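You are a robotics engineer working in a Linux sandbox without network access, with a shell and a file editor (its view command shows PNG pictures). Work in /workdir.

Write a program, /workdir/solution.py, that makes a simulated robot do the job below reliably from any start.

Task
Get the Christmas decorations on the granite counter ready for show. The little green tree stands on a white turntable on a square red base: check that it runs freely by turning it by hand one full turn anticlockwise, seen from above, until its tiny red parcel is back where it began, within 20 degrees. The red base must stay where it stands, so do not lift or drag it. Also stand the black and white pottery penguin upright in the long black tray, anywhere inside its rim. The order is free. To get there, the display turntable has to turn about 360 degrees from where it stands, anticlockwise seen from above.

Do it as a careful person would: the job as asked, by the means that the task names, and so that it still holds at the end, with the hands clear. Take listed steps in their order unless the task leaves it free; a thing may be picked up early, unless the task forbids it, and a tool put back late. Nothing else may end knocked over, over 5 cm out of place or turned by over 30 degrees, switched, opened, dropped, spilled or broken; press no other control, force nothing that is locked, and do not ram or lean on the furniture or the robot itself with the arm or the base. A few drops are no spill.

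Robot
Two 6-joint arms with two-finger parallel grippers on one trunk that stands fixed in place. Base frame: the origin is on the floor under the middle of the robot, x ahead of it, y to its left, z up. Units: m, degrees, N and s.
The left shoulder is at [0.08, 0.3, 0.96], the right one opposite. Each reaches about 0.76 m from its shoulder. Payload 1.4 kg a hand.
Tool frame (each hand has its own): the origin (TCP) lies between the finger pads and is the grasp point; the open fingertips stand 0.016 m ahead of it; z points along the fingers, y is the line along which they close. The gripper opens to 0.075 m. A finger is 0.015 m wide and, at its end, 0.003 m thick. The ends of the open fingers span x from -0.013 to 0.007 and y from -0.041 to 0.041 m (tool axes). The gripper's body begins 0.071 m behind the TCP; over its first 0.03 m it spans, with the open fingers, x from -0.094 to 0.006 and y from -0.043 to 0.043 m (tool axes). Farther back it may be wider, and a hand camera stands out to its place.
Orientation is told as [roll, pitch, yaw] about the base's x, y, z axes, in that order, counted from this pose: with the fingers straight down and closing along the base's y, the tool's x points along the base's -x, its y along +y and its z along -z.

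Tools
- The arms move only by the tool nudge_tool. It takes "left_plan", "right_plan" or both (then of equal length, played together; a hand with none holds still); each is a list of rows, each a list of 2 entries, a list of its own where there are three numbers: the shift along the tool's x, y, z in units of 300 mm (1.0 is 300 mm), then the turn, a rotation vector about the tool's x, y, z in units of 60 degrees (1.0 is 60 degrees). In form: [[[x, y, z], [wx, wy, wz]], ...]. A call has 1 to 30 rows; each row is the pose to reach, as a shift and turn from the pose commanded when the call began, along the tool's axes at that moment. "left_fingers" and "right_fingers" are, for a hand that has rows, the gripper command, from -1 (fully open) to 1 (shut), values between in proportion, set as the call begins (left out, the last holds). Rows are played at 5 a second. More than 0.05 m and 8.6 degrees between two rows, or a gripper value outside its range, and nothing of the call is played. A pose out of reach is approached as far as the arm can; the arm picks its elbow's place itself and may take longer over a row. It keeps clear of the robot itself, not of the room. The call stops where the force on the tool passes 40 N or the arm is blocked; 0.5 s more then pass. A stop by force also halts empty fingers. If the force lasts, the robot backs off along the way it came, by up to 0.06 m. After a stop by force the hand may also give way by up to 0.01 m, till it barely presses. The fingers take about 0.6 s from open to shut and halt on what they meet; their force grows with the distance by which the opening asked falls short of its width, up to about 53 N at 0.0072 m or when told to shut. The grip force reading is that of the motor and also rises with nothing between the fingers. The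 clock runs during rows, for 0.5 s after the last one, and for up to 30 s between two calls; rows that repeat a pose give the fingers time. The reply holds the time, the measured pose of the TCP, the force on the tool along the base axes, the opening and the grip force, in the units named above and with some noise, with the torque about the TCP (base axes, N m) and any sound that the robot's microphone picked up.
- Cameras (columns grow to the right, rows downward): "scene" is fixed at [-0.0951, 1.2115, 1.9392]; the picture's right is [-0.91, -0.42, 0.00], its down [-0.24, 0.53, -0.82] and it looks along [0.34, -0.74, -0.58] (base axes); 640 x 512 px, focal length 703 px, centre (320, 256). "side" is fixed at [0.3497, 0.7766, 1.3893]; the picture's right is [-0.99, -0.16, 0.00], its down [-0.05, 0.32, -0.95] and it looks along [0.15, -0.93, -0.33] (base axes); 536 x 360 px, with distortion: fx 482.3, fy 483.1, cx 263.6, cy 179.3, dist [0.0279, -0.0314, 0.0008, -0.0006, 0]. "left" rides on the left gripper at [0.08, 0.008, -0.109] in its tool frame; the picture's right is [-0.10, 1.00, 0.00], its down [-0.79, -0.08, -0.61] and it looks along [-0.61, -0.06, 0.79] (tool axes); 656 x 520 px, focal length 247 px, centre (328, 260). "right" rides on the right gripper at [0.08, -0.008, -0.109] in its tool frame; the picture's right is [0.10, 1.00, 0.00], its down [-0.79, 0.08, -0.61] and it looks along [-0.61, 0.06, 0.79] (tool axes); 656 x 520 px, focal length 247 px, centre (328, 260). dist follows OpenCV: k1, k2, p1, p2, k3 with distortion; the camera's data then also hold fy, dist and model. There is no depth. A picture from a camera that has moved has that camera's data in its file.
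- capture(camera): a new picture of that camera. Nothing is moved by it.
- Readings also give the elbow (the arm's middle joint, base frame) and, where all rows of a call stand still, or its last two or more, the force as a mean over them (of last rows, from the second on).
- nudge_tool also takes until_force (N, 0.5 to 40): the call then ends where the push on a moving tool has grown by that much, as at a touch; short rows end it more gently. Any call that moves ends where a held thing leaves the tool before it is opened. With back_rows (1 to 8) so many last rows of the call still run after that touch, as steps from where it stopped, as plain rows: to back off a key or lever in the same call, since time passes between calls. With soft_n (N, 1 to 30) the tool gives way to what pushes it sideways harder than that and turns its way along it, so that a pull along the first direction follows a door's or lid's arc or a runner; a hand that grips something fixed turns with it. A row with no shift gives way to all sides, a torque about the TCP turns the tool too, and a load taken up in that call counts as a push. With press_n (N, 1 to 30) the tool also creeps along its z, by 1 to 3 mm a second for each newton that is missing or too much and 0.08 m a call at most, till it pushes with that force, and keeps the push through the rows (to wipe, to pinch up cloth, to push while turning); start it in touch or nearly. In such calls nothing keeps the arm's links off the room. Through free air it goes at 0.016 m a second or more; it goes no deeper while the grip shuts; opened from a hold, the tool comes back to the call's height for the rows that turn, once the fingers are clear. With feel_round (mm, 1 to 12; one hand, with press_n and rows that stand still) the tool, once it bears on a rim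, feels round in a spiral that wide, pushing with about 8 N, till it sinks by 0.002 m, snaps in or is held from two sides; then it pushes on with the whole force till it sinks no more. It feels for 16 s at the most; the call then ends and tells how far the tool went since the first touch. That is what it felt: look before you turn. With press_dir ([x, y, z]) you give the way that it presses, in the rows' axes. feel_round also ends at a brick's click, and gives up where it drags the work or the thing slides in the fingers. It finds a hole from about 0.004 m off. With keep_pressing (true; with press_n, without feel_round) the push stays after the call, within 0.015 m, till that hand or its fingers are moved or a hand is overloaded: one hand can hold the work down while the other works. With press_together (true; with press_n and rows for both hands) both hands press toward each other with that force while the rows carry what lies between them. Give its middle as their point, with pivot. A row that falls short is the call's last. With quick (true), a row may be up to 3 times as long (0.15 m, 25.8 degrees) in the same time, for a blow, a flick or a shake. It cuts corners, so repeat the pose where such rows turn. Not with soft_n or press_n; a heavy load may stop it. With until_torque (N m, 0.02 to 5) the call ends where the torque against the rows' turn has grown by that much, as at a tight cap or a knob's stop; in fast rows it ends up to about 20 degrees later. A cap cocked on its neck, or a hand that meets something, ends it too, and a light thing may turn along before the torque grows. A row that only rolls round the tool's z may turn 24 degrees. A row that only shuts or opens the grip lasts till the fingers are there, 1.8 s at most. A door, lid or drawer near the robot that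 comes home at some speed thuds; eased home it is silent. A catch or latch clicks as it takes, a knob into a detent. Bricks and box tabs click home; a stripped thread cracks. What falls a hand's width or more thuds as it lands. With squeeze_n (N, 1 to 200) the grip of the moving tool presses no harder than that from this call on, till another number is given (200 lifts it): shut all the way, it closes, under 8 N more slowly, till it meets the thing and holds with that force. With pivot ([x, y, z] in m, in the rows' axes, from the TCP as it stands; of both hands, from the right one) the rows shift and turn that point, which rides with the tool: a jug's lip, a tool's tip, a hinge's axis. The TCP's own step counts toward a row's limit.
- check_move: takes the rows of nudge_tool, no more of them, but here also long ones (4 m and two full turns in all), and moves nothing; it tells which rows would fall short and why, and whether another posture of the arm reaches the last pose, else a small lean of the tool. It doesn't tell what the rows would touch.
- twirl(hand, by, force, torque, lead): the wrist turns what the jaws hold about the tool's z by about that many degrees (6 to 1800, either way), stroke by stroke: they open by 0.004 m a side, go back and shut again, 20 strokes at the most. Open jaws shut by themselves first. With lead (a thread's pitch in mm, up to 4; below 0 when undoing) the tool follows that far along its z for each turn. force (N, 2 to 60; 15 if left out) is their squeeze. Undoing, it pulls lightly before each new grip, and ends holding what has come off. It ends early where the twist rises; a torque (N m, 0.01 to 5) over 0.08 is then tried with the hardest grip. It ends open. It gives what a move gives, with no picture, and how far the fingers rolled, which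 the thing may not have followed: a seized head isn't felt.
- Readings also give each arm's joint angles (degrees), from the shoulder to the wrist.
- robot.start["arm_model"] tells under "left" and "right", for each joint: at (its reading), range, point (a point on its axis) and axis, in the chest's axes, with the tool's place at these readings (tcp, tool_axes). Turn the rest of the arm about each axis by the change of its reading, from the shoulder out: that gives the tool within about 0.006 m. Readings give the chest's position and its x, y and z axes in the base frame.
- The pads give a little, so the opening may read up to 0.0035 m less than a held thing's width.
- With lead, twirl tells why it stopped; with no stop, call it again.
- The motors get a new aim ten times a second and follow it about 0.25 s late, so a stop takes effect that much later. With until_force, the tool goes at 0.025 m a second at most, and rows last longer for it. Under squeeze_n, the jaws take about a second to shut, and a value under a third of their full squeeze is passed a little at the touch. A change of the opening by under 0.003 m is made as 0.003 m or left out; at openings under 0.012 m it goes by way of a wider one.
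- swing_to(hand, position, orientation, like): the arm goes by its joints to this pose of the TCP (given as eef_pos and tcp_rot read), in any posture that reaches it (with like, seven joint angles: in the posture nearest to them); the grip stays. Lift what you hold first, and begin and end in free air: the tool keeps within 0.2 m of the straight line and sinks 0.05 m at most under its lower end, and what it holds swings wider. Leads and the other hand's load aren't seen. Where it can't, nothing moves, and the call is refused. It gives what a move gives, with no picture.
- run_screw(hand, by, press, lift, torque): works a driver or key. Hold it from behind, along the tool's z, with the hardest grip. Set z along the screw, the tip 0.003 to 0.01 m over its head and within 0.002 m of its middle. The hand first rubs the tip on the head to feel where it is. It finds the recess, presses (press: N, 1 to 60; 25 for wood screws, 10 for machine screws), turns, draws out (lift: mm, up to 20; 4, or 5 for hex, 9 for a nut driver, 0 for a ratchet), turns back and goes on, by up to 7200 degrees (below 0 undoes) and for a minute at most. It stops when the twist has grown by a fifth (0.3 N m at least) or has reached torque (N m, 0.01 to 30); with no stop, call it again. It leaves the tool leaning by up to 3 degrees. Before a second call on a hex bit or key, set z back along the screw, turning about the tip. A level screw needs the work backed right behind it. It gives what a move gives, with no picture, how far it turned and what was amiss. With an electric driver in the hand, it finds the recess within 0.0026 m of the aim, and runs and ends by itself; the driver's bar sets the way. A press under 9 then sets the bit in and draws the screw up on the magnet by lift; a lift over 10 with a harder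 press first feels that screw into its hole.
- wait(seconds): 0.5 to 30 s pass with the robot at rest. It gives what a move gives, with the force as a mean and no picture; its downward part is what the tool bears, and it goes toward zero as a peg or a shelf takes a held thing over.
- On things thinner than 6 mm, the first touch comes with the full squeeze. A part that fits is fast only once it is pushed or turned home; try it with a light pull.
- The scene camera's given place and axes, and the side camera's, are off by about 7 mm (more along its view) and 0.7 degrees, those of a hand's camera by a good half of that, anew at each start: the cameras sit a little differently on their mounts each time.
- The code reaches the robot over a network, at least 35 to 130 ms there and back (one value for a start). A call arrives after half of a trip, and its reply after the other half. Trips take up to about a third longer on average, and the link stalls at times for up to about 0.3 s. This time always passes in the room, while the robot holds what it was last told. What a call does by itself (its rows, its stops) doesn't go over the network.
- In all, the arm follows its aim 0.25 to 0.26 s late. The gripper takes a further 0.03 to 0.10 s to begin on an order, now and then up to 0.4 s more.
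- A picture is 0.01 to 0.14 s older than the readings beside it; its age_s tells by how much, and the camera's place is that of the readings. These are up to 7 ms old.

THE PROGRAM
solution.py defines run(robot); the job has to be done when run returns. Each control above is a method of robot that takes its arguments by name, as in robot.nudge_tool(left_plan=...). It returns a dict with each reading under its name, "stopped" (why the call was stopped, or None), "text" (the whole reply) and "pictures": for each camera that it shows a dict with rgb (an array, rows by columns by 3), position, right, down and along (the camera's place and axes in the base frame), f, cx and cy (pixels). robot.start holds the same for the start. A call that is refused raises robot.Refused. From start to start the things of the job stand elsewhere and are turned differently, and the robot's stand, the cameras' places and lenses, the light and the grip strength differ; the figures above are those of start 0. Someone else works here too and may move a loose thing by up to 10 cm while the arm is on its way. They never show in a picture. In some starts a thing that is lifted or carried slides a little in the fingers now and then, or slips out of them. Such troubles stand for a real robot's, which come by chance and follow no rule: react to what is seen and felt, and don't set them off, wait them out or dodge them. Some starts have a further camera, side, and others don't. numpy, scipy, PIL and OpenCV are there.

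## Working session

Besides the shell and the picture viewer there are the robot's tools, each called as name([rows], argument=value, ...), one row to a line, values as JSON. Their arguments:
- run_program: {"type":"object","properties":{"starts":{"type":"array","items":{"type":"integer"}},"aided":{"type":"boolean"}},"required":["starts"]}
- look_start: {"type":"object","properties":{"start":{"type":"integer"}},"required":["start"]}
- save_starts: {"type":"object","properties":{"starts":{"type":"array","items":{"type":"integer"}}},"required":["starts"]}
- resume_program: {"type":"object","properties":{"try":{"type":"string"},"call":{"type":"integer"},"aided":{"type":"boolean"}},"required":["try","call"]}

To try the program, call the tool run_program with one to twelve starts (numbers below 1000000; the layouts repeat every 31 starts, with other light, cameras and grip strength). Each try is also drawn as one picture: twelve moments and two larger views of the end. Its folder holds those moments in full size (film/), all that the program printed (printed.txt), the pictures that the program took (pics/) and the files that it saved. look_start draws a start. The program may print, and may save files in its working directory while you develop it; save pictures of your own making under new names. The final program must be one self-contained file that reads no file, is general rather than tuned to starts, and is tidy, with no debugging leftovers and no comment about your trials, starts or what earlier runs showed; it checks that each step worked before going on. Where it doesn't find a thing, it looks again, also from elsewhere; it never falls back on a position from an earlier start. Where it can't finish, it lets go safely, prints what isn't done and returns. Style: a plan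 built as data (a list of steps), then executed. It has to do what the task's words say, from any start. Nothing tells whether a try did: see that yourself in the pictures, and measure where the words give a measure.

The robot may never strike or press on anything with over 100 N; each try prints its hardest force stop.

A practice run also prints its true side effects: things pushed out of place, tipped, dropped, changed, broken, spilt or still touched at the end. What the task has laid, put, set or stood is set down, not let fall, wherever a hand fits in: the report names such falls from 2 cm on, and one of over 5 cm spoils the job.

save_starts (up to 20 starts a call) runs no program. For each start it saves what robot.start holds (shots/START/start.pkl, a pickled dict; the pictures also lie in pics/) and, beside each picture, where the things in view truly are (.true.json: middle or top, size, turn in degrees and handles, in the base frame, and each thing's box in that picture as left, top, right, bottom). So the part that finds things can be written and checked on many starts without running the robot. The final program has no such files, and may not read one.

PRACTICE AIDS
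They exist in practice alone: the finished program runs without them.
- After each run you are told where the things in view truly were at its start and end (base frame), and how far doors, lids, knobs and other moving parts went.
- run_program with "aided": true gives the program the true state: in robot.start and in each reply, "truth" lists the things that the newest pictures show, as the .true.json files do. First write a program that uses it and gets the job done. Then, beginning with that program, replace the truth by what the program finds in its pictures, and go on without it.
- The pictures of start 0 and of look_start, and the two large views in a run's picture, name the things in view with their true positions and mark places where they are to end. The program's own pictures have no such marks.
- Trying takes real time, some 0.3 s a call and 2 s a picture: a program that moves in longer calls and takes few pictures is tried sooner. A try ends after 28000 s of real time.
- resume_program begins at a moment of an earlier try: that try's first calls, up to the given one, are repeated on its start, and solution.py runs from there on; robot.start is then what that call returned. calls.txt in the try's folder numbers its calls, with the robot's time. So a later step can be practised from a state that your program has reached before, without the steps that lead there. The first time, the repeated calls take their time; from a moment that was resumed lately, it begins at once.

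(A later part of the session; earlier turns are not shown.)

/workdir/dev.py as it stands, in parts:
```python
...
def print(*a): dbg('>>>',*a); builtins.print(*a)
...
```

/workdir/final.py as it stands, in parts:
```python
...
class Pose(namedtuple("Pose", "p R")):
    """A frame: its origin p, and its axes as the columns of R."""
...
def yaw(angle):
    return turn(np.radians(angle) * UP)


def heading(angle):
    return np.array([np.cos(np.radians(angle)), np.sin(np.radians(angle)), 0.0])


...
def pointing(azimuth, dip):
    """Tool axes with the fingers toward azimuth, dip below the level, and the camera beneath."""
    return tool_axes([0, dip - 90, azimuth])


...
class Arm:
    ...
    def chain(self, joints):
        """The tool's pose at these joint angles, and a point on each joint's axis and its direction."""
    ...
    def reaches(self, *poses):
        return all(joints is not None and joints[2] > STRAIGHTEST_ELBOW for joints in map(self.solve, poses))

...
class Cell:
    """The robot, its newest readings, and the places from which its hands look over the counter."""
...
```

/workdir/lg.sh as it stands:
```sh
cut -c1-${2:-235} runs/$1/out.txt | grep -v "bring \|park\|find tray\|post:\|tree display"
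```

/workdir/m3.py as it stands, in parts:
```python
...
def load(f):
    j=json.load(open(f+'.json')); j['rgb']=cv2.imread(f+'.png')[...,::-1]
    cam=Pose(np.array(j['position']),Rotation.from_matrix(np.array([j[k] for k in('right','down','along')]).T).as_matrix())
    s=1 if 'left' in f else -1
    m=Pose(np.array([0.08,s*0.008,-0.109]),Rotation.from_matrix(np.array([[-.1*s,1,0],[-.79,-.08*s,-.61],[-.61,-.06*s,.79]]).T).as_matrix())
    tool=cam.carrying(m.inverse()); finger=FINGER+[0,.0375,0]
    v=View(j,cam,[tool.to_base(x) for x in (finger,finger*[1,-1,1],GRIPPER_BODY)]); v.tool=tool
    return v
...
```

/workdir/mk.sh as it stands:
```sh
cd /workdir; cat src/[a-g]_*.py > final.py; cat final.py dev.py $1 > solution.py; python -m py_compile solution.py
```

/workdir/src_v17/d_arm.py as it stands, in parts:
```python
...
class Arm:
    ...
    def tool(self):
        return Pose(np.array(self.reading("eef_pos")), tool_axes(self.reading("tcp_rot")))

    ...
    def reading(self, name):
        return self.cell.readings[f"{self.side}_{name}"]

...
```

View /workdir/runs/100_start305/film.png

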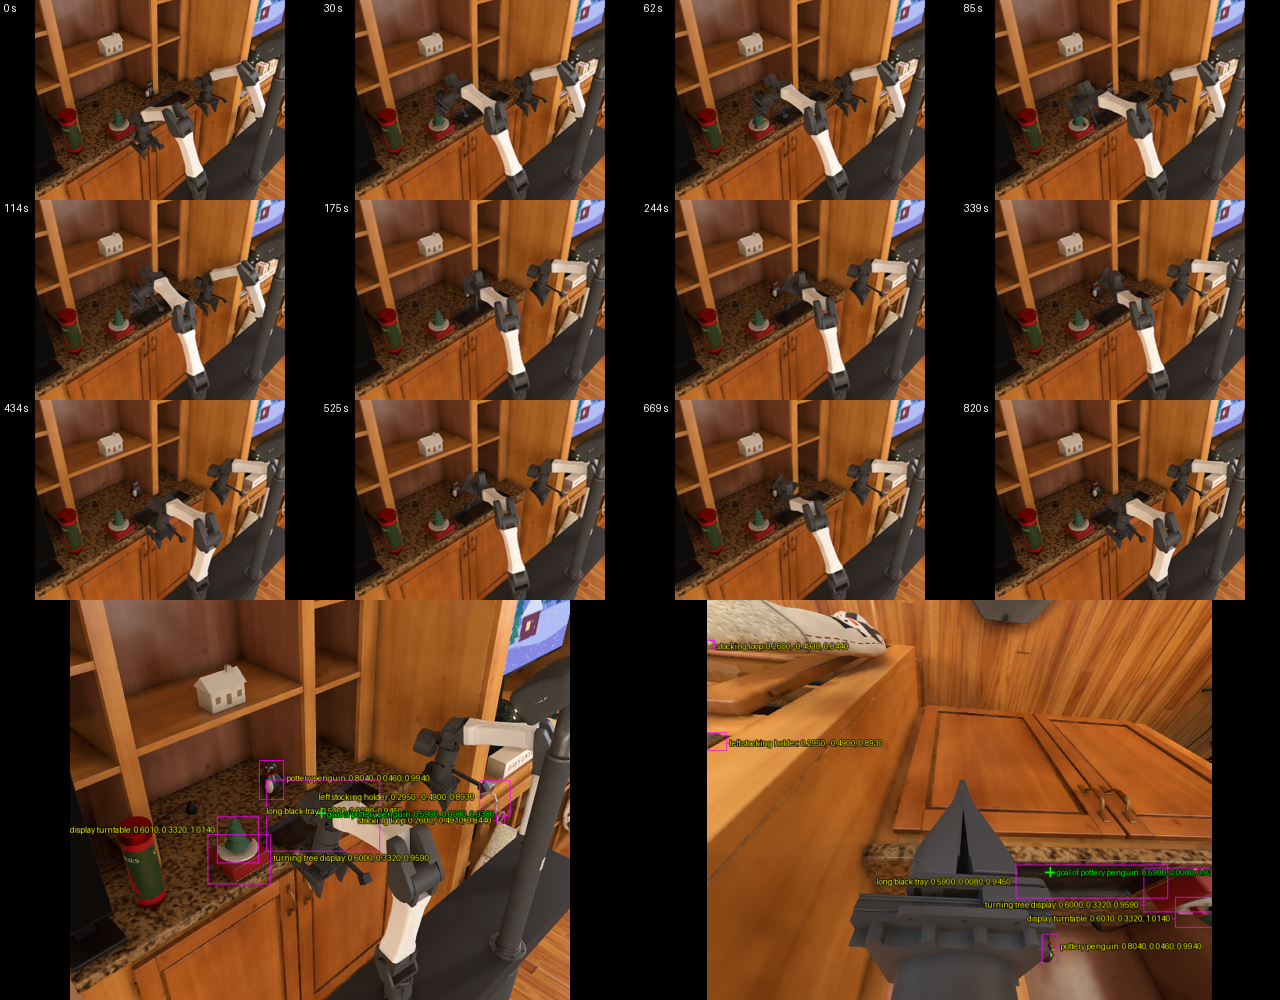

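```bash
cd /workdir; cat dev.py xx.py x3.py; cat resume_from.txt | tail -3; sed -n 55,110p runs/100_start305/calls.txt | cut -c1-140
```

```text
# ---- development logging (not part of the final program)
import pickle, builtins, traceback
np.set_printoptions(precision=4,suppress=True,linewidth=200)
_f=open('out.txt','w'); _LOG=[]; _TRUTH={}
def dbg(*a): builtins.print(*a,file=_f,flush=True)
def print(*a): dbg('>>>',*a); builtins.print(*a)
def _step():
    return '/'.join(f.name for f in traceback.extract_stack() if f.name in dir(Turntable)+dir(Penguin)+dir(Cell) and not f.name.startswith('_'))
class _Proxy:
    def __init__(s,r): s._r=r; s.start=r.start; s.Refused=r.Refused; s.n=0
    def __getattr__(s,k):
        def call(**kw):
            r=getattr(s._r,k)(**kw); s.n+=1; s.last=r
            for t in r.get('truth') or []: _TRUTH[t['name']]=t
            return r
        return call
_play=Arm.play
def _logplay(self,poses,options):
    try: _play(self,poses,options)
    finally:
        r=self.cell.readings; h=self.side; T=self.tool; A=poses[-1]
        dbg(f"#{self.cell.robot.n} t={r['t']} {_step()} {h[0]} at {T.p} dip {np.degrees(np.arcsin(-T.R[2,2])):.0f} az {bearing(T.R[:,2]):.0f} lag {((T.p-A.p)*1000).round(1)} {np.degrees(turn_between(A.R,T.R)).round(1)} F {r[h+'_wrist_force']} w {r[h+'_width']} g {r[h+'_grasp_force']} el {r[h+'_joint angles'][3]}",r['stopped'] or '',*[l for l in r['text'].split('\n') if 'sound' in l or 'heard' in l])
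Arm.play=_logplay
_look=Arm.look
def _loglook(self):
    v=_look(self); v.arm=self
    _LOG.append((_step(),self.side,dict(self.cell.readings,**self.cell.robot.last),self.cell.robot.n)); return v
Arm.look=_loglook
def _logged(fn,name):
    def g(view,thing,*a,**k):
        p=fn(view,thing,*a,**k); T=_TRUTH.get({'tree display':'turning tree display','penguin':'pottery penguin','tray':'long black tray'}.get(thing.name),{})
        s=f"    {name} {thing.name}: "
        if p is None: s+='NONE'
        else:
            s+=f"{p.p} tilt {np.degrees(np.arccos(p.R[2,2])):.0f} q {fit(view,thing,p,(2,)).quality:.2f} l {likeness_at(view,thing,p):.2f}"
            if thing is PENGUIN: s+=f" yaw {wrap(bearing(p.R[:,0])+90):.0f} head in tool {((view.arm.tool.to_local(p.to_base(HEAD)))*1000).round(1)}"
            if thing is DISPLAY: s+=f" tier in tool {((view.arm.tool.to_local(p.to_base([0,0,.1276])))*1000).round(1)}"
        dbg(s,'| true',T.get('centre'),T.get('yaw'),T.get('tilt')); return p
    return g
find=_logged(find,'find'); follow=_logged(follow,'follow')
_measure=Turntable.measure
def _logmeasure(self,*a):
    _measure(self,*a); dbg(f"    TURNED {self.turned:.1f} true",_TRUTH.get('display turntable',{}).get('now'),'base',_TRUTH.get('turning tree display',{}).get('centre'),_TRUTH.get('turning tree display',{}).get('tilt'))
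Turntable.measure=_logmeasure
_move=Arm.move
_run=run
def run(robot):
    pickle.dump(robot.start,open('start.pkl','wb'))
    try: _run(_Proxy(robot))
    finally: pickle.dump(_LOG,open('log.pkl','wb'))
_choose=Penguin.choose_grasp
def _logchoose(self,*a):
    if not _choose(self,*a): dbg('    NO GRASP',self.penguin.p); return False
    g=self.grasp; P=self.neighbours.get(POST.name)
    dbg(f"    GRASP {self.arm.side} az {g.azimuth:.0f} dip {g.dip} roll {g.roll} short {g.short} gaps {(1000*np.array([x[1:] for x in self.gaps(g)])).round().T.ravel()} sides {g.sides} penguin {self.penguin.p} yaw {bearing(self.penguin.R[:,0])+90:.0f} place {self.place(g)} post",P and (self.tray.squared().carrying(P[1]).p-self.penguin.p).round(3))
    return True
Penguin.choose_grasp=_logchoose

_track=track
def track(view,thing,expected,within):
    T=_TRUTH.get('pottery penguin',{})
    try: p=_track(view,thing,expected,within)
    except Trouble: dbg('    track NONE'); raise
    dbg(f"    track c {p.to_base([0,0,.06])} moved {(1000*(p.to_base(HEAD)-expected.to_base(HEAD))).round()} axis {bearing(p.R[:,2]):.0f} tilt {np.degrees(np.arccos(p.R[2,2])):.0f} q {fit(view,thing,p,(2,)).quality:.2f} head in tool {((view.arm.tool.to_local(p.to_base(HEAD)))*1000).round(1)} | true",T.get('centre'),T.get('tilt')); return p
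_lying=lying_by
def lying_by(view,tray):
    p=_lying(view,tray); T=_TRUTH.get('pottery penguin',{})
    dbg('    lying NONE' if p is None else f"    lying c {p.to_base([0,0,.06])} axis {bearing(p.R[:,2]):.0f} tilt {np.degrees(np.arccos(p.R[2,2])):.0f} q {fit(view,FALLEN_PENGUIN,p,(2,)).quality:.2f}",'| true',T.get('centre'),T.get('tilt')); return p
_flift=FallenPenguin.lift
def _logflift(self):
    try: _flift(self)
    finally:
        p=self.arm.tool.carrying(self.in_hand); T=_TRUTH.get('pottery penguin',{})
        dbg(f"    HANG dip {np.degrees(np.arctan2(-self.in_hand.R[2, 2], -self.in_hand.R[0, 2])):.0f} tilt {np.degrees(np.arccos(p.R[2,2])):.0f} head {(1000*self.in_hand.to_base(HEAD)).round()} | true",T.get('centre'),T.get('tilt'))
_logflift.__name__='lift'; FallenPenguin.lift=_logflift


import re,glob
def resumed(robot):
    t=robot.start['t']
    def same(d):
        s=pickle.load(open(f"/workdir/runs/{d}/start.pkl",'rb'))
        return np.allclose(s['arm_model']['left']['tcp'],robot.start.get('arm_model',s['arm_model'])['left']['tcp'])
    ds=[l.split() for l in open('/workdir/resume_from.txt') if l.strip()]
    d=min(ds,key=lambda w:abs(float(w[1])-t))[0] if len(ds)>1 else ds[0][0]
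    dbg('RESUMED',d,t)
    class R: start=pickle.load(open(f"/workdir/runs/{d}/start.pkl",'rb'))
    cell=Cell(R); cell.robot=robot; cell.readings=robot.start; pickle.dump(R.start,open('start.pkl','wb'))
    for a in (cell.left,cell.right):
        a.aim=a.tool
        ls=[m for m in (re.match(r'#\d+ t=(\S+) \S* %s at .* lag \[(.*?)\] \[(.*?)\].*'%a.side[0],l) for l in open(f'/workdir/runs/{d}/out.txt')) if m and float(m[1])<=t+.01]
        if ls and 'stopped' not in ls[-1][0]:
            m=ls[-1]; a.aim=Pose(a.tool.p-np.array(m[2].split(),float)/1000,turn(-np.radians(np.array(m[3].split(),float)))@a.tool.R)
        if a.tool.p[2]>1.02: cell.raised.add(a)
    return cell
_plan=make_plan; _main=_run; _Cell=Cell; ROUNDS=4
def make_plan(cell): return _plan(cell)[1:]
def _run(robot):
    global Cell
    cell=resumed(robot); Cell=lambda r: cell
    class _C: pass
    try: _main(robot)
    finally: dbg('TRUTH',_TRUTH.get('pottery penguin'))
def _step():
    return '/'.join(f.name for f in traceback.extract_stack() if f.name in dir(Turntable)+dir(Penguin)+dir(_Cell) and not f.name.startswith('_'))


ROUNDS=3
_plan=make_plan
def make_plan(cell): return _plan(cell)[1:]
073_start262 191.5
082_start1013 59.6
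097_start279 255.2
55 121.8 s nudge_tool
56 124.9 s nudge_tool
57 124.9 s capture
58 146.2 s nudge_tool
59 152.5 s nudge_tool
60 156.8 s nudge_tool
61 156.8 s capture
62 175.2 s nudge_tool
63 175.3 s capture
64 183.3 s nudge_tool
65 183.4 s capture
66 189.4 s nudge_tool
67 195.0 s nudge_tool
68 196.7 s nudge_tool
69 199.7 s nudge_tool
70 199.8 s capture
71 217.8 s nudge_tool
72 223.1 s nudge_tool
73 227.0 s nudge_tool
74 227.0 s capture
75 244.3 s nudge_tool
76 244.4 s capture
77 252.2 s nudge_tool
78 252.3 s capture
79 257.0 s nudge_tool
80 257.0 s capture
81 263.2 s nudge_tool
82 269.2 s nudge_tool
83 271.0 s nudge_tool
84 274.0 s nudge_tool
85 274.1 s capture
86 293.1 s nudge_tool
87 299.3 s nudge_tool
88 303.1 s nudge_tool
89 303.2 s capture
90 320.8 s nudge_tool
91 320.8 s capture
92 328.4 s nudge_tool
93 328.5 s capture
94 332.9 s nudge_tool
95 332.9 s capture
96 338.7 s nudge_tool
97 344.8 s nudge_tool
98 346.5 s nudge_tool
99 349.5 s nudge_tool
100 349.6 s capture
101 361.8 s nudge_tool
102 368.0 s nudge_tool
103 371.8 s nudge_tool
104 371.9 s capture
105 387.8 s nudge_tool
106 387.8 s capture
107 394.5 s nudge_tool
108 394.5 s capture
109 399.0 s nudge_tool
110 399.0 s capture
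```

```bash
cd /workdir; cat > q1.py <<'EOF'
import pickle, numpy as np, glob
import final as F
s = pickle.load(open(sorted(glob.glob('runs/099_start294/start.pkl'))[0],'rb'))
class R: start=s
c = F.Cell(R)
a = c.left
print(a.limits); print(a.pivots); print(a.axes); print(a.rest_joints, a.rest_tool.p)
for el in (40,30,25,20,15,10,5,0,-5,-10):
    best=0
    for sh in np.arange(40,110,1.0):
        for w in np.arange(-60,60,2.0):
            t,_,_=a.chain(np.array([0,sh,el,w,90,0.]))
            if abs(t.p[2]-1.04)<0.005:
                d=np.linalg.norm((t.p-a.pivots[0])[:2])
                if d>best: best=d; arg=(sh,w,np.degrees(np.arcsin(-t.R[2,2])))
    print(el, round(best,4), arg)
EOF
python q1.py
```

```text
[[-148.  -88.    2.  -88.    2. -118.]
 [ 173.  118.  175.   88.  178.  118.]]
[[0.0602 0.3    0.919 ]
 [0.0802 0.3001 0.9599]
 [0.1164 0.3002 1.2214]
 [0.3495 0.3013 1.1248]
 [0.389  0.3015 1.0508]
 [0.3496 0.3011 1.0155]]
[[ 0.          0.         -1.        ]
 [-0.00459995  0.99998942  0.        ]
 [-0.00459995  0.99998942  0.        ]
 [-0.00459995  0.99998942  0.        ]
 [ 0.99998858  0.00459995  0.00129999]
 [-0.00139996  0.00719981  0.9999731 ]]
[ -0.27   7.89 118.39  53.64  89.59  -0.24] [0.3058 0.3001 0.8844]
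40 0.763 (np.float64(72.0), np.float64(-40.0), np.float64(-17.995533285421693))
30 0.7714 (np.float64(76.0), np.float64(-32.0), np.float64(-15.995533288168774))
25 0.7741 (np.float64(78.0), np.float64(-28.0), np.float64(-14.99553328952141))
20 0.7758 (np.float64(82.0), np.float64(-30.0), np.float64(-17.995533285421708))
15 0.7767 (np.float64(84.0), np.float64(-26.0), np.float64(-16.99553328680258))
10 0.7765 (np.float64(86.0), np.float64(-22.0), np.float64(-15.995533288168781))
5 0.7753 (np.float64(88.0), np.float64(-18.0), np.float64(-14.995533289521402))
0 0.7729 (np.float64(90.0), np.float64(-14.0), np.float64(-13.995533290861463))
-5 0.7696 (np.float64(93.0), np.float64(-14.0), np.float64(-15.995533288168794))
-10 0.7654 (np.float64(95.0), np.float64(-10.0), np.float64(-14.995533289521385))
```

```bash
cd /workdir; cat > x18.py <<'EOF'


ROUNDS=3
EOF
sh mk.sh x18.py; cat > q2.py <<'EOF'
import pickle, numpy as np, glob
import final as F
s = pickle.load(open('runs/099_start294/start.pkl','rb'))
class R: start=s
c = F.Cell(R)
a = c.left
az=-19
for el in (30,20,14):
  F.STRAIGHTEST_ELBOW=el
  print('elbow',el)
  for roll in (0,20,35,50,65,-35,-50):
    row=[]
    for dip in (10,4,-2,-5,-8,-11,-14):
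        best=0
        for da in (-12,-6,0,6,12):
            Rm=F.pointing(az+da,dip)@F.yaw(roll)
            lo,hi=0.70,0.80
            for _ in range(8):
                m=(lo+hi)/2
                p=np.r_[(a.pivots[0]+m*F.heading(az))[:2],1.043]
                if a.reaches(F.Pose(p,Rm)): lo=m
                else: hi=m
            if lo>best: best,bd=lo,da
        row.append(f"{1000*best:.0f}({bd:+d})")
    print('  roll',roll,*row)
EOF
python q2.py
```

```text
elbow 30
  roll 0 732(+0) 747(+0) 759(+0) 763(+0) 767(+0) 769(+0) 770(+0)
  roll 20 734(-6) 749(-6) 760(-6) 764(-6) 768(-6) 770(-6) 771(-6)
  roll 35 738(-12) 752(-12) 762(-12) 766(-6) 768(-12) 770(-12) 771(-12)
  roll 50 743(-12) 756(-12) 765(-12) 768(-12) 770(-12) 771(-12) 772(-12)
  roll 65 749(-12) 760(-12) 768(-12) 770(-12) 772(-12) 772(-12) 771(-12)
  roll -35 738(+6) 752(+6) 762(+6) 766(+6) 769(+6) 771(+6) 771(+6)
  roll -50 743(+12) 756(+12) 765(+12) 768(+12) 770(+12) 771(+12) 772(+12)
elbow 20
  roll 0 737(+0) 752(+0) 764(+0) 768(+0) 771(+0) 774(+0) 775(+0)
  roll 20 739(-6) 754(-6) 765(-6) 769(-6) 772(-6) 774(-6) 775(-6)
  roll 35 742(-12) 757(-6) 767(-6) 770(-12) 773(-12) 775(-6) 776(-6)
  roll 50 748(-12) 761(-12) 770(-12) 773(-12) 775(-12) 776(-12) 777(-12)
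  roll 65 754(-12) 765(-12) 773(-12) 775(-12) 777(-12) 777(-12) 776(-12)
  roll -35 742(+6) 756(+6) 767(+6) 770(+6) 773(+6) 775(+6) 776(+6)
  roll -50 748(+12) 761(+12) 770(+12) 773(+12) 775(+12) 776(+12) 776(+12)
elbow 14
  roll 0 738(+0) 753(+0) 764(+0) 769(+0) 772(+0) 775(+0) 776(+0)
  roll 20 739(-6) 754(-6) 766(-6) 770(-6) 773(-6) 775(-6) 776(-6)
  roll 35 743(-6) 757(-6) 768(-12) 771(-6) 774(-6) 776(-12) 777(-6)
  roll 50 749(-12) 762(-12) 771(-12) 774(-12) 776(-12) 777(-12) 777(-12)
  roll 65 754(-12) 766(-12) 773(-12) 776(-12) 777(-12) 778(-12) 777(-12)
  roll -35 743(+6) 757(+6) 768(+6) 771(+6) 774(+6) 776(+6) 777(+6)
  roll -50 749(+12) 762(+12) 771(+12) 774(+12) 776(+12) 777(+12) 777(+12)
```

run_program(starts=[305], aided=true)

```text
start 305: the program ran to its end; ended at 209 s after 78 calls; force stops 0; side effects: none; picture: runs/101_start305/film.png
truly, at the start (base frame, m): display turntable middle [0.6, 0.331, 1.014], turned to 0.0 degrees (shut 0.0, open 360.0); pottery penguin middle [0.738, -0.011, 0.994], turned -157.0 degrees; black tray top [0.59, 0.008, 0.938], turned -89.0 degrees; turning tree display middle [0.6, 0.332, 0.959], turned -90.0 degrees; left stocking holder middle [0.295, -0.49, 0.893], turned -90.0 degrees; stocking loop middle [0.26, -0.491, 0.844], turned -91.0 degrees; long black tray middle [0.59, 0.008, 0.945], turned -89.0 degrees; tall cookie tin middle [0.65, 0.577, 1.048], turned -90.0 degrees; left christmas stocking middle [0.262, -0.488, 0.558], its own corners [[0.299, -0.392, 0.457], [0.246, -0.53, 0.342], [0.217, -0.602, 0.735], [0.262, -0.488, 0.821]], 20% lying open; near cupboard left door middle [0.543, 0.448, 0.509], turned to 0.0 degrees (shut 0.0, open 88.0); near cupboard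 right door middle [0.543, -0.07, 0.509], turned to 0.0 degrees (shut 0.0, open 88.0)
truly, at the end (base frame, m): display turntable middle [0.601, 0.332, 1.014], turned to 359.3 degrees (shut 0.0, open 360.0); pottery penguin middle [0.599, 0.053, 0.998], turned -155.0 degrees; black tray top [0.59, 0.008, 0.938], turned -89.0 degrees; left stocking holder middle [0.295, -0.49, 0.893], turned -90.0 degrees; turning tree display middle [0.6, 0.332, 0.959], turned -90.0 degrees; stocking loop middle [0.26, -0.491, 0.844], turned -91.0 degrees; long black tray middle [0.59, 0.008, 0.945], turned -89.0 degrees
truly, parts that move: display turntable turns from 0 (shut) to 360 (open) degrees: 0 at the start, -0.3 to 359.3 on the way, 359.3 at the end; near cupboard left door turns from 0 (shut) to 88 (open) degrees: 0 at the start, 0 to 0 on the way, 0 at the end; near cupboard right door turns from 0 (shut) to 88 (open) degrees: 0 at the start, 0 to 0 on the way, 0 at the end; turning display switch slides from 0 (shut) to 10 (open) mm: 0 at the start, 0 to 0 on the way, 0 at the end
The turntable has turned by 359 degrees, and its base has shifted by 2 mm.
The penguin stands in the tray, 20 mm from its middle line.
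```

```bash
cd /workdir; sh lg.sh 101_start305 190 | grep -A40 ">>> The turntable" | cut -c1-200; cp runs/101_start305/start.pkl runs/100_start305/start.pkl; touch runs/100_start305/out.txt; python - <<'EOF'
s=open('xx.py').read()
if 'swing_to' not in s:
    s=s.replace("        if a.tool.p[2]>1.02","""        if not open(f'/workdir/runs/{d}/out.txt').read():
            aim=a.tool; cell.readings=robot.swing_to(hand=a.side,position=a.reading('eef_pos'),orientation=a.reading('tcp_rot'),like=a.reading('joint angles')); a.aim=aim
        if a.tool.p[2]>1.02""")
    open('xx.py','w').write(s)
EOF
echo "100_start305 196.7" > resume_from.txt; sed -i 's/ROUNDS=4/ROUNDS=2/' xx.py; sh mk.sh xx.py
```

```text
>>> The turntable has turned by 359 degrees, and its base has shifted by 2 mm.
#45 t=98.7 withdraw l at [0.601  0.3337 1.0506] dip 39 az 43 lag [-1.1  0.1  2.3] [ 0.2  0.  -0.3] F [-4.5, 1.2, -1.6] w 0.0744 g 0.0 el 45.9 
#46 t=101.7 withdraw l at [0.5402 0.279  1.0881] dip 40 az 44 lag [ 2.7 -0.2 -9.4] [ 0.   1.1 -0.2] F [1.2, -0.3, -1.8] w 0.0744 g 0.1 el 49.5 
    find penguin: [ 0.795  -0.0078  0.956 ] tilt 2 q 0.96 l 0.72 yaw -148 head in tool [-227.9   76.5  384.3] | true [0.738, -0.011, 0.994] -157.0 0
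    GRASP left az -18 dip -2 roll -35 short 0.013 gaps [ -0. 117.  10.   8. 201.  12.] sides (0.029, 0.0375) penguin [ 0.7696 -0.0185  0.9621] yaw 211 place [0.614  0.032  0.9592] post [-0.0
    find penguin: [ 0.746  -0.0042  0.9063] tilt 4 q 0.91 l 0.79 yaw -157 head in tool [-67.6  12.6 337.1] | true [0.738, -0.011, 0.994] -157.0 0
    GRASP left az -24 dip 16 roll 0 short 0.013 gaps [ 26. 150.   5.   8. 197.  14.] sides (0.024, 0.0375) penguin [ 0.7305 -0.0026  0.9169] yaw 200 place [0.5907 0.0596 0.9204] post [-0.01 
#55 t=153.9 approach l at [0.6215 0.0609 1.0748] dip 20 az -24 lag [-3.  -1.   7.4] [-0.2 -0.3  0.1] F [-0.1, -0.7, 1.6] w 0.0614 g 0.0 el 72.4 
    find penguin: [ 0.7463 -0.0053  0.9143] tilt 4 q 0.94 l 0.59 yaw -158 head in tool [  3.9 -13.9 159.3] | true [0.738, -0.011, 0.994] -157.0 0
    GRASP left az -24 dip 4 roll 0 short 0.016 gaps [  5. 146.   6.   8. 195.  17.] sides (0.024, 0.0375) penguin [ 0.7463 -0.0053  0.9143] yaw 202 place [0.6069 0.0564 0.9285] post [-0.01  
#57 t=161.7 approach l at [0.7009 0.0326 1.0626] dip 8 az -24 lag [-3.5  0.4  1.9] [0.3 0.4 0. ] F [-6.5, 2.0, -0.9] w 0.0614 g 0.1 el 58.6 
    follow penguin: [ 0.7493 -0.0052  0.919 ] tilt 3 q 0.88 l 0.47 yaw -157 head in tool [ 33.3 -18.8  70. ] | true [0.738, -0.011, 0.994] -157.0 0
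    GRASP left az -24 dip 4 roll 0 short 0.013 gaps [  3. 147.   5.   8. 196.  16.] sides (0.024, 0.0375) penguin [ 0.7493 -0.0052  0.919 ] yaw 203 place [0.6098 0.0566 0.9305] post [-0.01  
#59 t=166.1 approach l at [0.7351 0.0187 1.0647] dip 7 az -24 lag [-1.   0.9  8.6] [-0.5 -0.4 -0. ] F [-11.5, 5.1, -2.5] w 0.0614 g 0.1 el 31.5 
    follow penguin: [ 0.7503 -0.0064  0.9197] tilt 3 q 0.85 l 0.49 yaw -157 head in tool [ 39.9 -21.2  34.2] | true [0.738, -0.011, 0.994] -157.0 0
    GRASP left az -24 dip 4 roll 0 short 0.016 gaps [  5. 146.   6.   8. 196.  16.] sides (0.024, 0.0375) penguin [ 0.7503 -0.0064  0.9197] yaw 203 place [0.6107 0.0555 0.9312] post [-0.01  
#61 t=170.0 reach_head l at [0.7416 0.0019 1.0286] dip 7 az -24 lag [-1.6  0.9  8.2] [-0.  -0.2  0.1] F [-2.7, 1.7, 0.8] w 0.0614 g 0.0 el 31.4 
    follow penguin: [ 0.7488 -0.008   0.9226] tilt 5 q 0.76 l 0.77 yaw -158 head in tool [ 3.1 -9.9 19.2] | true [0.738, -0.011, 0.994] -157.0 0
#63 t=173.2 grip l at [ 0.7415 -0.0005  1.0304] dip 6 az -24 lag [-1.7 -1.5 10. ] [-0.4 -0.7 -0.5] F [-4.1, 1.6, -0.1] w 0.0411 g 28.0 el 31.5 
    follow penguin: [ 0.7527 -0.0045  0.9239] tilt 4 q 0.78 l 0.80 yaw -157 head in tool [ 3.9 -0.2 18.8] | true [0.741, -0.008, 0.995] -157.0 2
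#65 t=177.2 lift/bring_foot l at [ 0.7298 -0.0002  1.0629] dip 7 az -24 lag [  3.4   0.5 -47.4] [ 2.3  5.2 -0. ] F [5.1, -2.2, -2.9] w 0.0411 g 27.8 el 30.0 
    follow penguin: [ 0.7402 -0.0035  0.9561] tilt 5 q 0.81 l 0.60 yaw -156 head in tool [ 4.1 -0.2 19.3] | true [0.729, -0.005, 1.025] -156.0 2
#67 t=182.6 carry/bring_foot l at [0.593  0.0612 1.0613] dip 7 az -24 lag [ -0.    1.1 -36.2] [ 2.4  5.4 -0.1] F [5.3, -3.2, -1.6] w 0.0407 g 28.1 el 100.7 
    follow penguin: [0.6019 0.0583 0.9541] tilt 6 q 0.75 l 0.74 yaw -157 head in tool [ 4.4 -0.3 19.8] | true [0.595, 0.055, 1.027] -156.0 2
#69 t=186.6 set_down l at [0.5933 0.0618 1.0327] dip 6 az -24 lag [ -4.4   2.3 -14.9] [ 1.4  3.  -0.1] F [0.6, 0.3, 0.0] w 0.0407 g 27.7 el 105.4 
#70 t=188.4 set_down/lower l at [0.5946 0.0615 1.0327] dip 6 az -24 lag [-3.1  2.  -9.9] [ 1.1  2.4 -0.1] F [0.0, 1.6, 0.8] w 0.0407 g 27.5 el 105.7 
#71 t=190.2 set_down/lower l at [0.5956 0.0609 1.0324] dip 5 az -24 lag [-2.1  1.4 -5.2] [ 0.8  1.7 -0. ] F [0.9, 0.5, 1.5] w 0.0407 g 27.4 el 106.1 
#72 t=191.9 set_down/lower l at [0.5955 0.0613 1.0321] dip 5 az -24 lag [-0.1  0.4 -0.3] [-0.  -0.1 -0. ] F [0.3, 0.5, 0.6] w 0.0411 g 27.5 el 106.2 
    follow penguin: [0.6092 0.0565 0.9256] tilt 3 q 0.76 l 0.59 yaw -156 head in tool [ 4.2 -0.3 19.4] | true [0.598, 0.055, 1.0] -156.0 2
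#74 t=194.2 let_go l at [0.5956 0.0613 1.0321] dip 5 az -24 lag [ 0.   0.4 -0.3] [-0.  -0.1 -0.1] F [-1.7, 0.6, 0.3] w 0.0618 g 0.0 el 106.2 
#75 t=198.2 let_go l at [0.5401 0.0866 1.088 ] dip 5 az -24 lag [ 3.3 -0.9  0.2] [-0.3 -0.5 -0. ] F [3.7, -0.8, 0.1] w 0.0618 g 0.0 el 114.1 
    find penguin: [0.5928 0.0564 0.9059] tilt 6 q 0.94 l 0.61 yaw -156 head in tool [ -49.2 -166.8  272.4] | true [0.599, 0.053, 0.998] -155.0 0
>>> The penguin stands in the tray, 20 mm from its middle line.
```

resume_program(try="100_start305", call=68, aided=true)

```text
start 305: the program ran to its end; ended at 339 s after 32 calls; force stops 0; side effects: none; picture: runs/102_start305/film.png
truly, at the start (base frame, m): display turntable middle [0.6, 0.331, 1.014], turned to 0.0 degrees (shut 0.0, open 360.0); pottery penguin middle [0.738, -0.011, 0.994], turned -157.0 degrees; black tray top [0.59, 0.008, 0.938], turned -89.0 degrees; turning tree display middle [0.6, 0.332, 0.959], turned -90.0 degrees; left stocking holder middle [0.295, -0.49, 0.893], turned -90.0 degrees; stocking loop middle [0.26, -0.491, 0.844], turned -91.0 degrees; long black tray middle [0.59, 0.008, 0.945], turned -89.0 degrees; tall cookie tin middle [0.65, 0.577, 1.048], turned -90.0 degrees; left christmas stocking middle [0.262, -0.488, 0.558], its own corners [[0.299, -0.392, 0.457], [0.246, -0.53, 0.342], [0.217, -0.602, 0.735], [0.262, -0.488, 0.821]], 20% lying open; near cupboard left door middle [0.543, 0.448, 0.509], turned to 0.0 degrees (shut 0.0, open 88.0); near cupboard right door middle [0.543, -0.07, 0.509], turned to 0.0 degrees (shut 0.0, open 88.0)
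truly, at the end (base frame, m): display turntable middle [0.601, 0.332, 1.014], turned to 358.8 degrees (shut 0.0, open 360.0); pottery penguin middle [0.804, 0.046, 0.994], turned -141.0 degrees; black tray top [0.59, 0.008, 0.938], turned -89.0 degrees; left stocking holder middle [0.295, -0.49, 0.893], turned -90.0 degrees; turning tree display middle [0.6, 0.332, 0.959], turned -90.0 degrees; stocking loop middle [0.26, -0.491, 0.844], turned -91.0 degrees; long black tray middle [0.59, 0.008, 0.945], turned -89.0 degrees
truly, parts that move: display turntable turns from 0 (shut) to 360 (open) degrees: 0 at the start, -0.4 to 358.8 on the way, 358.8 at the end; near cupboard left door turns from 0 (shut) to 88 (open) degrees: 0 at the start, 0 to 0 on the way, 0 at the end; near cupboard right door turns from 0 (shut) to 88 (open) degrees: 0 at the start, 0 to 0 on the way, 0 at the end
Approach: the penguin is out of the left arm's reach.
Approach: the penguin is out of the left arm's reach.
Not done: stand the penguin in the tray.
```

```bash
cd /workdir; sh lg.sh 102_start305 230 | cut -c1-230
```

```text
RESUMED 100_start305 196.7
    find penguin: [0.8376 0.0367 0.9657] tilt 2 q 0.92 l 0.83 yaw -138 head in tool [-274.3  113.1  412.2] | true [0.804, 0.046, 0.994] -141.0 0
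    GRASP left az -30 dip -2 roll 35 short 0.07 gaps [  6.  20.  78.   8. 122.  74.] sides (0.029, 0.0375) penguin [0.8472 0.0402 0.9636] yaw 220 place [0.6128 0.1099 0.9592] post [-0.086 -0.117  0.   ]
    find penguin: [0.8115 0.0504 0.9034] tilt 4 q 0.97 l 0.63 yaw -141 head in tool [-105.6   40.9  388.3] | true [0.804, 0.046, 0.994] -141.0 0
    GRASP left az -24 dip 1 roll 35 short 0.013 gaps [ 11.  30.  31.   8. 102.  70.] sides (0.0375, 0.0375) penguin [0.7969 0.0509 0.9138] yaw 215 place [0.594  0.1357 0.9176] post [-0.078 -0.106 -0.003]
#10 t=242.0 approach l at [0.6656 0.0678 1.0535] dip 21 az -23 lag [-3.   0.   2.8] [-0.1  0.4  0.2] F [-2.2, -0.1, -0.3] w 0.0751 g 0.1 el 64.4 
    find penguin: [0.8157 0.0503 0.9185] tilt 3 q 0.96 l 0.57 yaw -142 head in tool [  7.6  44.6 151. ] | true [0.804, 0.046, 0.994] -141.0 0
    GRASP left az -30 dip -2 roll 35 short 0.042 gaps [ -2.  10.  48.   8. 100.  72.] sides (0.0375, 0.0375) penguin [0.8157 0.0503 0.9185] yaw 218 place [0.6131 0.1347 0.9328] post [-0.078 -0.106 -0.001]
#12 t=248.3 approach l at [0.7248 0.0705 1.0486] dip 3 az -30 lag [-2.8 -0.4  4.2] [0.3 0.1 0.3] F [-6.2, 1.5, -0.1] w 0.0751 g 0.0 el 65.6 
    follow penguin: [0.8181 0.0503 0.9197] tilt 3 q 0.95 l 0.57 yaw -141 head in tool [33.9  7.4 96.2] | true [0.804, 0.046, 0.994] -141.0 0
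    GRASP left az -30 dip -2 roll 35 short 0.042 gaps [ -2.  11.  48.   8. 101.  71.] sides (0.0375, 0.0375) penguin [0.8181 0.0503 0.9197] yaw 219 place [0.6155 0.1349 0.9331] post [-0.078 -0.106 -0.001]
#14 t=252.9 approach l at [0.7681 0.0481 1.0558] dip 2 az -30 lag [-0.1  2.7  8. ] [ 0.1 -0.8 -0.1] F [-4.9, 1.9, 0.4] w 0.0751 g 0.1 el 31.1 
    follow penguin: [0.8197 0.0466 0.9226] tilt 3 q 0.88 l 0.50 yaw -141 head in tool [37.4 -1.  50.2] | true [0.804, 0.046, 0.994] -141.0 0
    GRASP left az -30 dip -2 roll 35 short 0.042 gaps [ -2.  11.  48.   8. 101.  71.] sides (0.0375, 0.0375) penguin [0.8197 0.0466 0.9226] yaw 219 place [0.617  0.1312 0.9354] post [-0.078 -0.106 -0.001]
>>> Approach: the penguin is out of the left arm's reach.
#16 t=258.8 withdraw/let_go l at [0.7059 0.0596 1.1019] dip 3 az -30 lag [  2.3  -2.  -10.2] [0.4 1.  0.1] F [7.1, -3.4, 1.0] w 0.0751 g 0.0 el 63.6 
    find penguin: [0.8414 0.039  0.9641] tilt 2 q 1.00 l 0.78 yaw -140 head in tool [-276.2  113.9  418.6] | true [0.804, 0.046, 0.994] -141.0 0
    GRASP left az -30 dip 1 roll 35 short 0.07 gaps [  8.  20.  79.   8. 122.  74.] sides (0.029, 0.0375) penguin [0.8462 0.0411 0.9636] yaw 221 place [0.6123 0.1103 0.9587] post [-0.086 -0.118  0.   ]
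    find penguin: [0.817  0.0487 0.9013] tilt 4 q 1.00 l 0.60 yaw -142 head in tool [-110.4   40.4  393.5] | true [0.804, 0.046, 0.994] -141.0 0
    GRASP left az -24 dip 1 roll 35 short 0.013 gaps [ 11.  31.  32.   8. 102.  71.] sides (0.0375, 0.0375) penguin [0.7958 0.0517 0.9144] yaw 217 place [0.592  0.1348 0.9193] post [-0.077 -0.107 -0.003]
#25 t=315.5 approach l at [0.6652 0.068  1.0578] dip 20 az -23 lag [-2.6 -0.2  6.2] [-0.3 -0.2  0.3] F [-3.5, 1.5, 0.0] w 0.0751 g 0.1 el 64.6 
    find penguin: [0.8158 0.0508 0.9177] tilt 3 q 0.94 l 0.57 yaw -142 head in tool [ 12.4  40.9 153.8] | true [0.804, 0.046, 0.994] -141.0 0
    GRASP left az -30 dip 1 roll 35 short 0.042 gaps [ -2.  10.  50.   8. 101.  73.] sides (0.0375, 0.0375) penguin [0.8158 0.0508 0.9177] yaw 218 place [0.6125 0.1335 0.9333] post [-0.077 -0.107 -0.001]
#27 t=322.8 approach l at [0.727  0.0704 1.0599] dip 3 az -30 lag [-3.1  0.   4.9] [0.1 0.2 0.1] F [-1.1, 1.1, 1.3] w 0.0751 g 0.1 el 62.7 
    follow penguin: [0.8185 0.0499 0.9207] tilt 2 q 0.93 l 0.57 yaw -141 head in tool [41.6  0.2 94.7] | true [0.804, 0.046, 0.994] -141.0 0
    GRASP left az -30 dip -2 roll 35 short 0.042 gaps [ -1.  11.  49.   8. 102.  72.] sides (0.0375, 0.0375) penguin [0.8185 0.0499 0.9207] yaw 219 place [0.615  0.1328 0.9332] post [-0.077 -0.107 -0.001]
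#29 t=327.1 approach l at [0.7672 0.0476 1.0581] dip 2 az -30 lag [-0.7  2.4  9.6] [ 0.2 -0.7  0.1] F [-4.5, 1.8, 1.2] w 0.0751 g 0.1 el 31.6 
    follow penguin: [0.8192 0.0469 0.9224] tilt 3 q 0.88 l 0.46 yaw -141 head in tool [40.  -2.2 50.2] | true [0.804, 0.046, 0.994] -141.0 0
    GRASP left az -30 dip -2 roll 35 short 0.042 gaps [ -1.  11.  49.   8. 101.  72.] sides (0.0375, 0.0375) penguin [0.8192 0.0469 0.9224] yaw 219 place [0.6157 0.1298 0.9358] post [-0.077 -0.107 -0.001]
>>> Approach: the penguin is out of the left arm's reach.
#31 t=332.9 withdraw/let_go l at [0.7052 0.0592 1.1029] dip 2 az -30 lag [  2.5  -1.9 -11.5] [0.4 1.  0.2] F [6.9, -2.5, 1.0] w 0.0751 g 0.1 el 64.0 
>>> Not done: stand the penguin in the tray.
TRUTH {'name': 'pottery penguin', 'centre': [0.804, 0.046, 0.994], 'size': [0.082, 0.067, 0.121], 'yaw': -141.0, 'tilt': 0, 'foot_top_z': [0.934, 1.055]}
```

```bash
cd /workdir; sh mk.sh; cp final.py solution.py; cmp solution.py runs/100_start301/solution.py && echo "same as the build tried in run 100"
```

```text
same as the build tried in run 100
```

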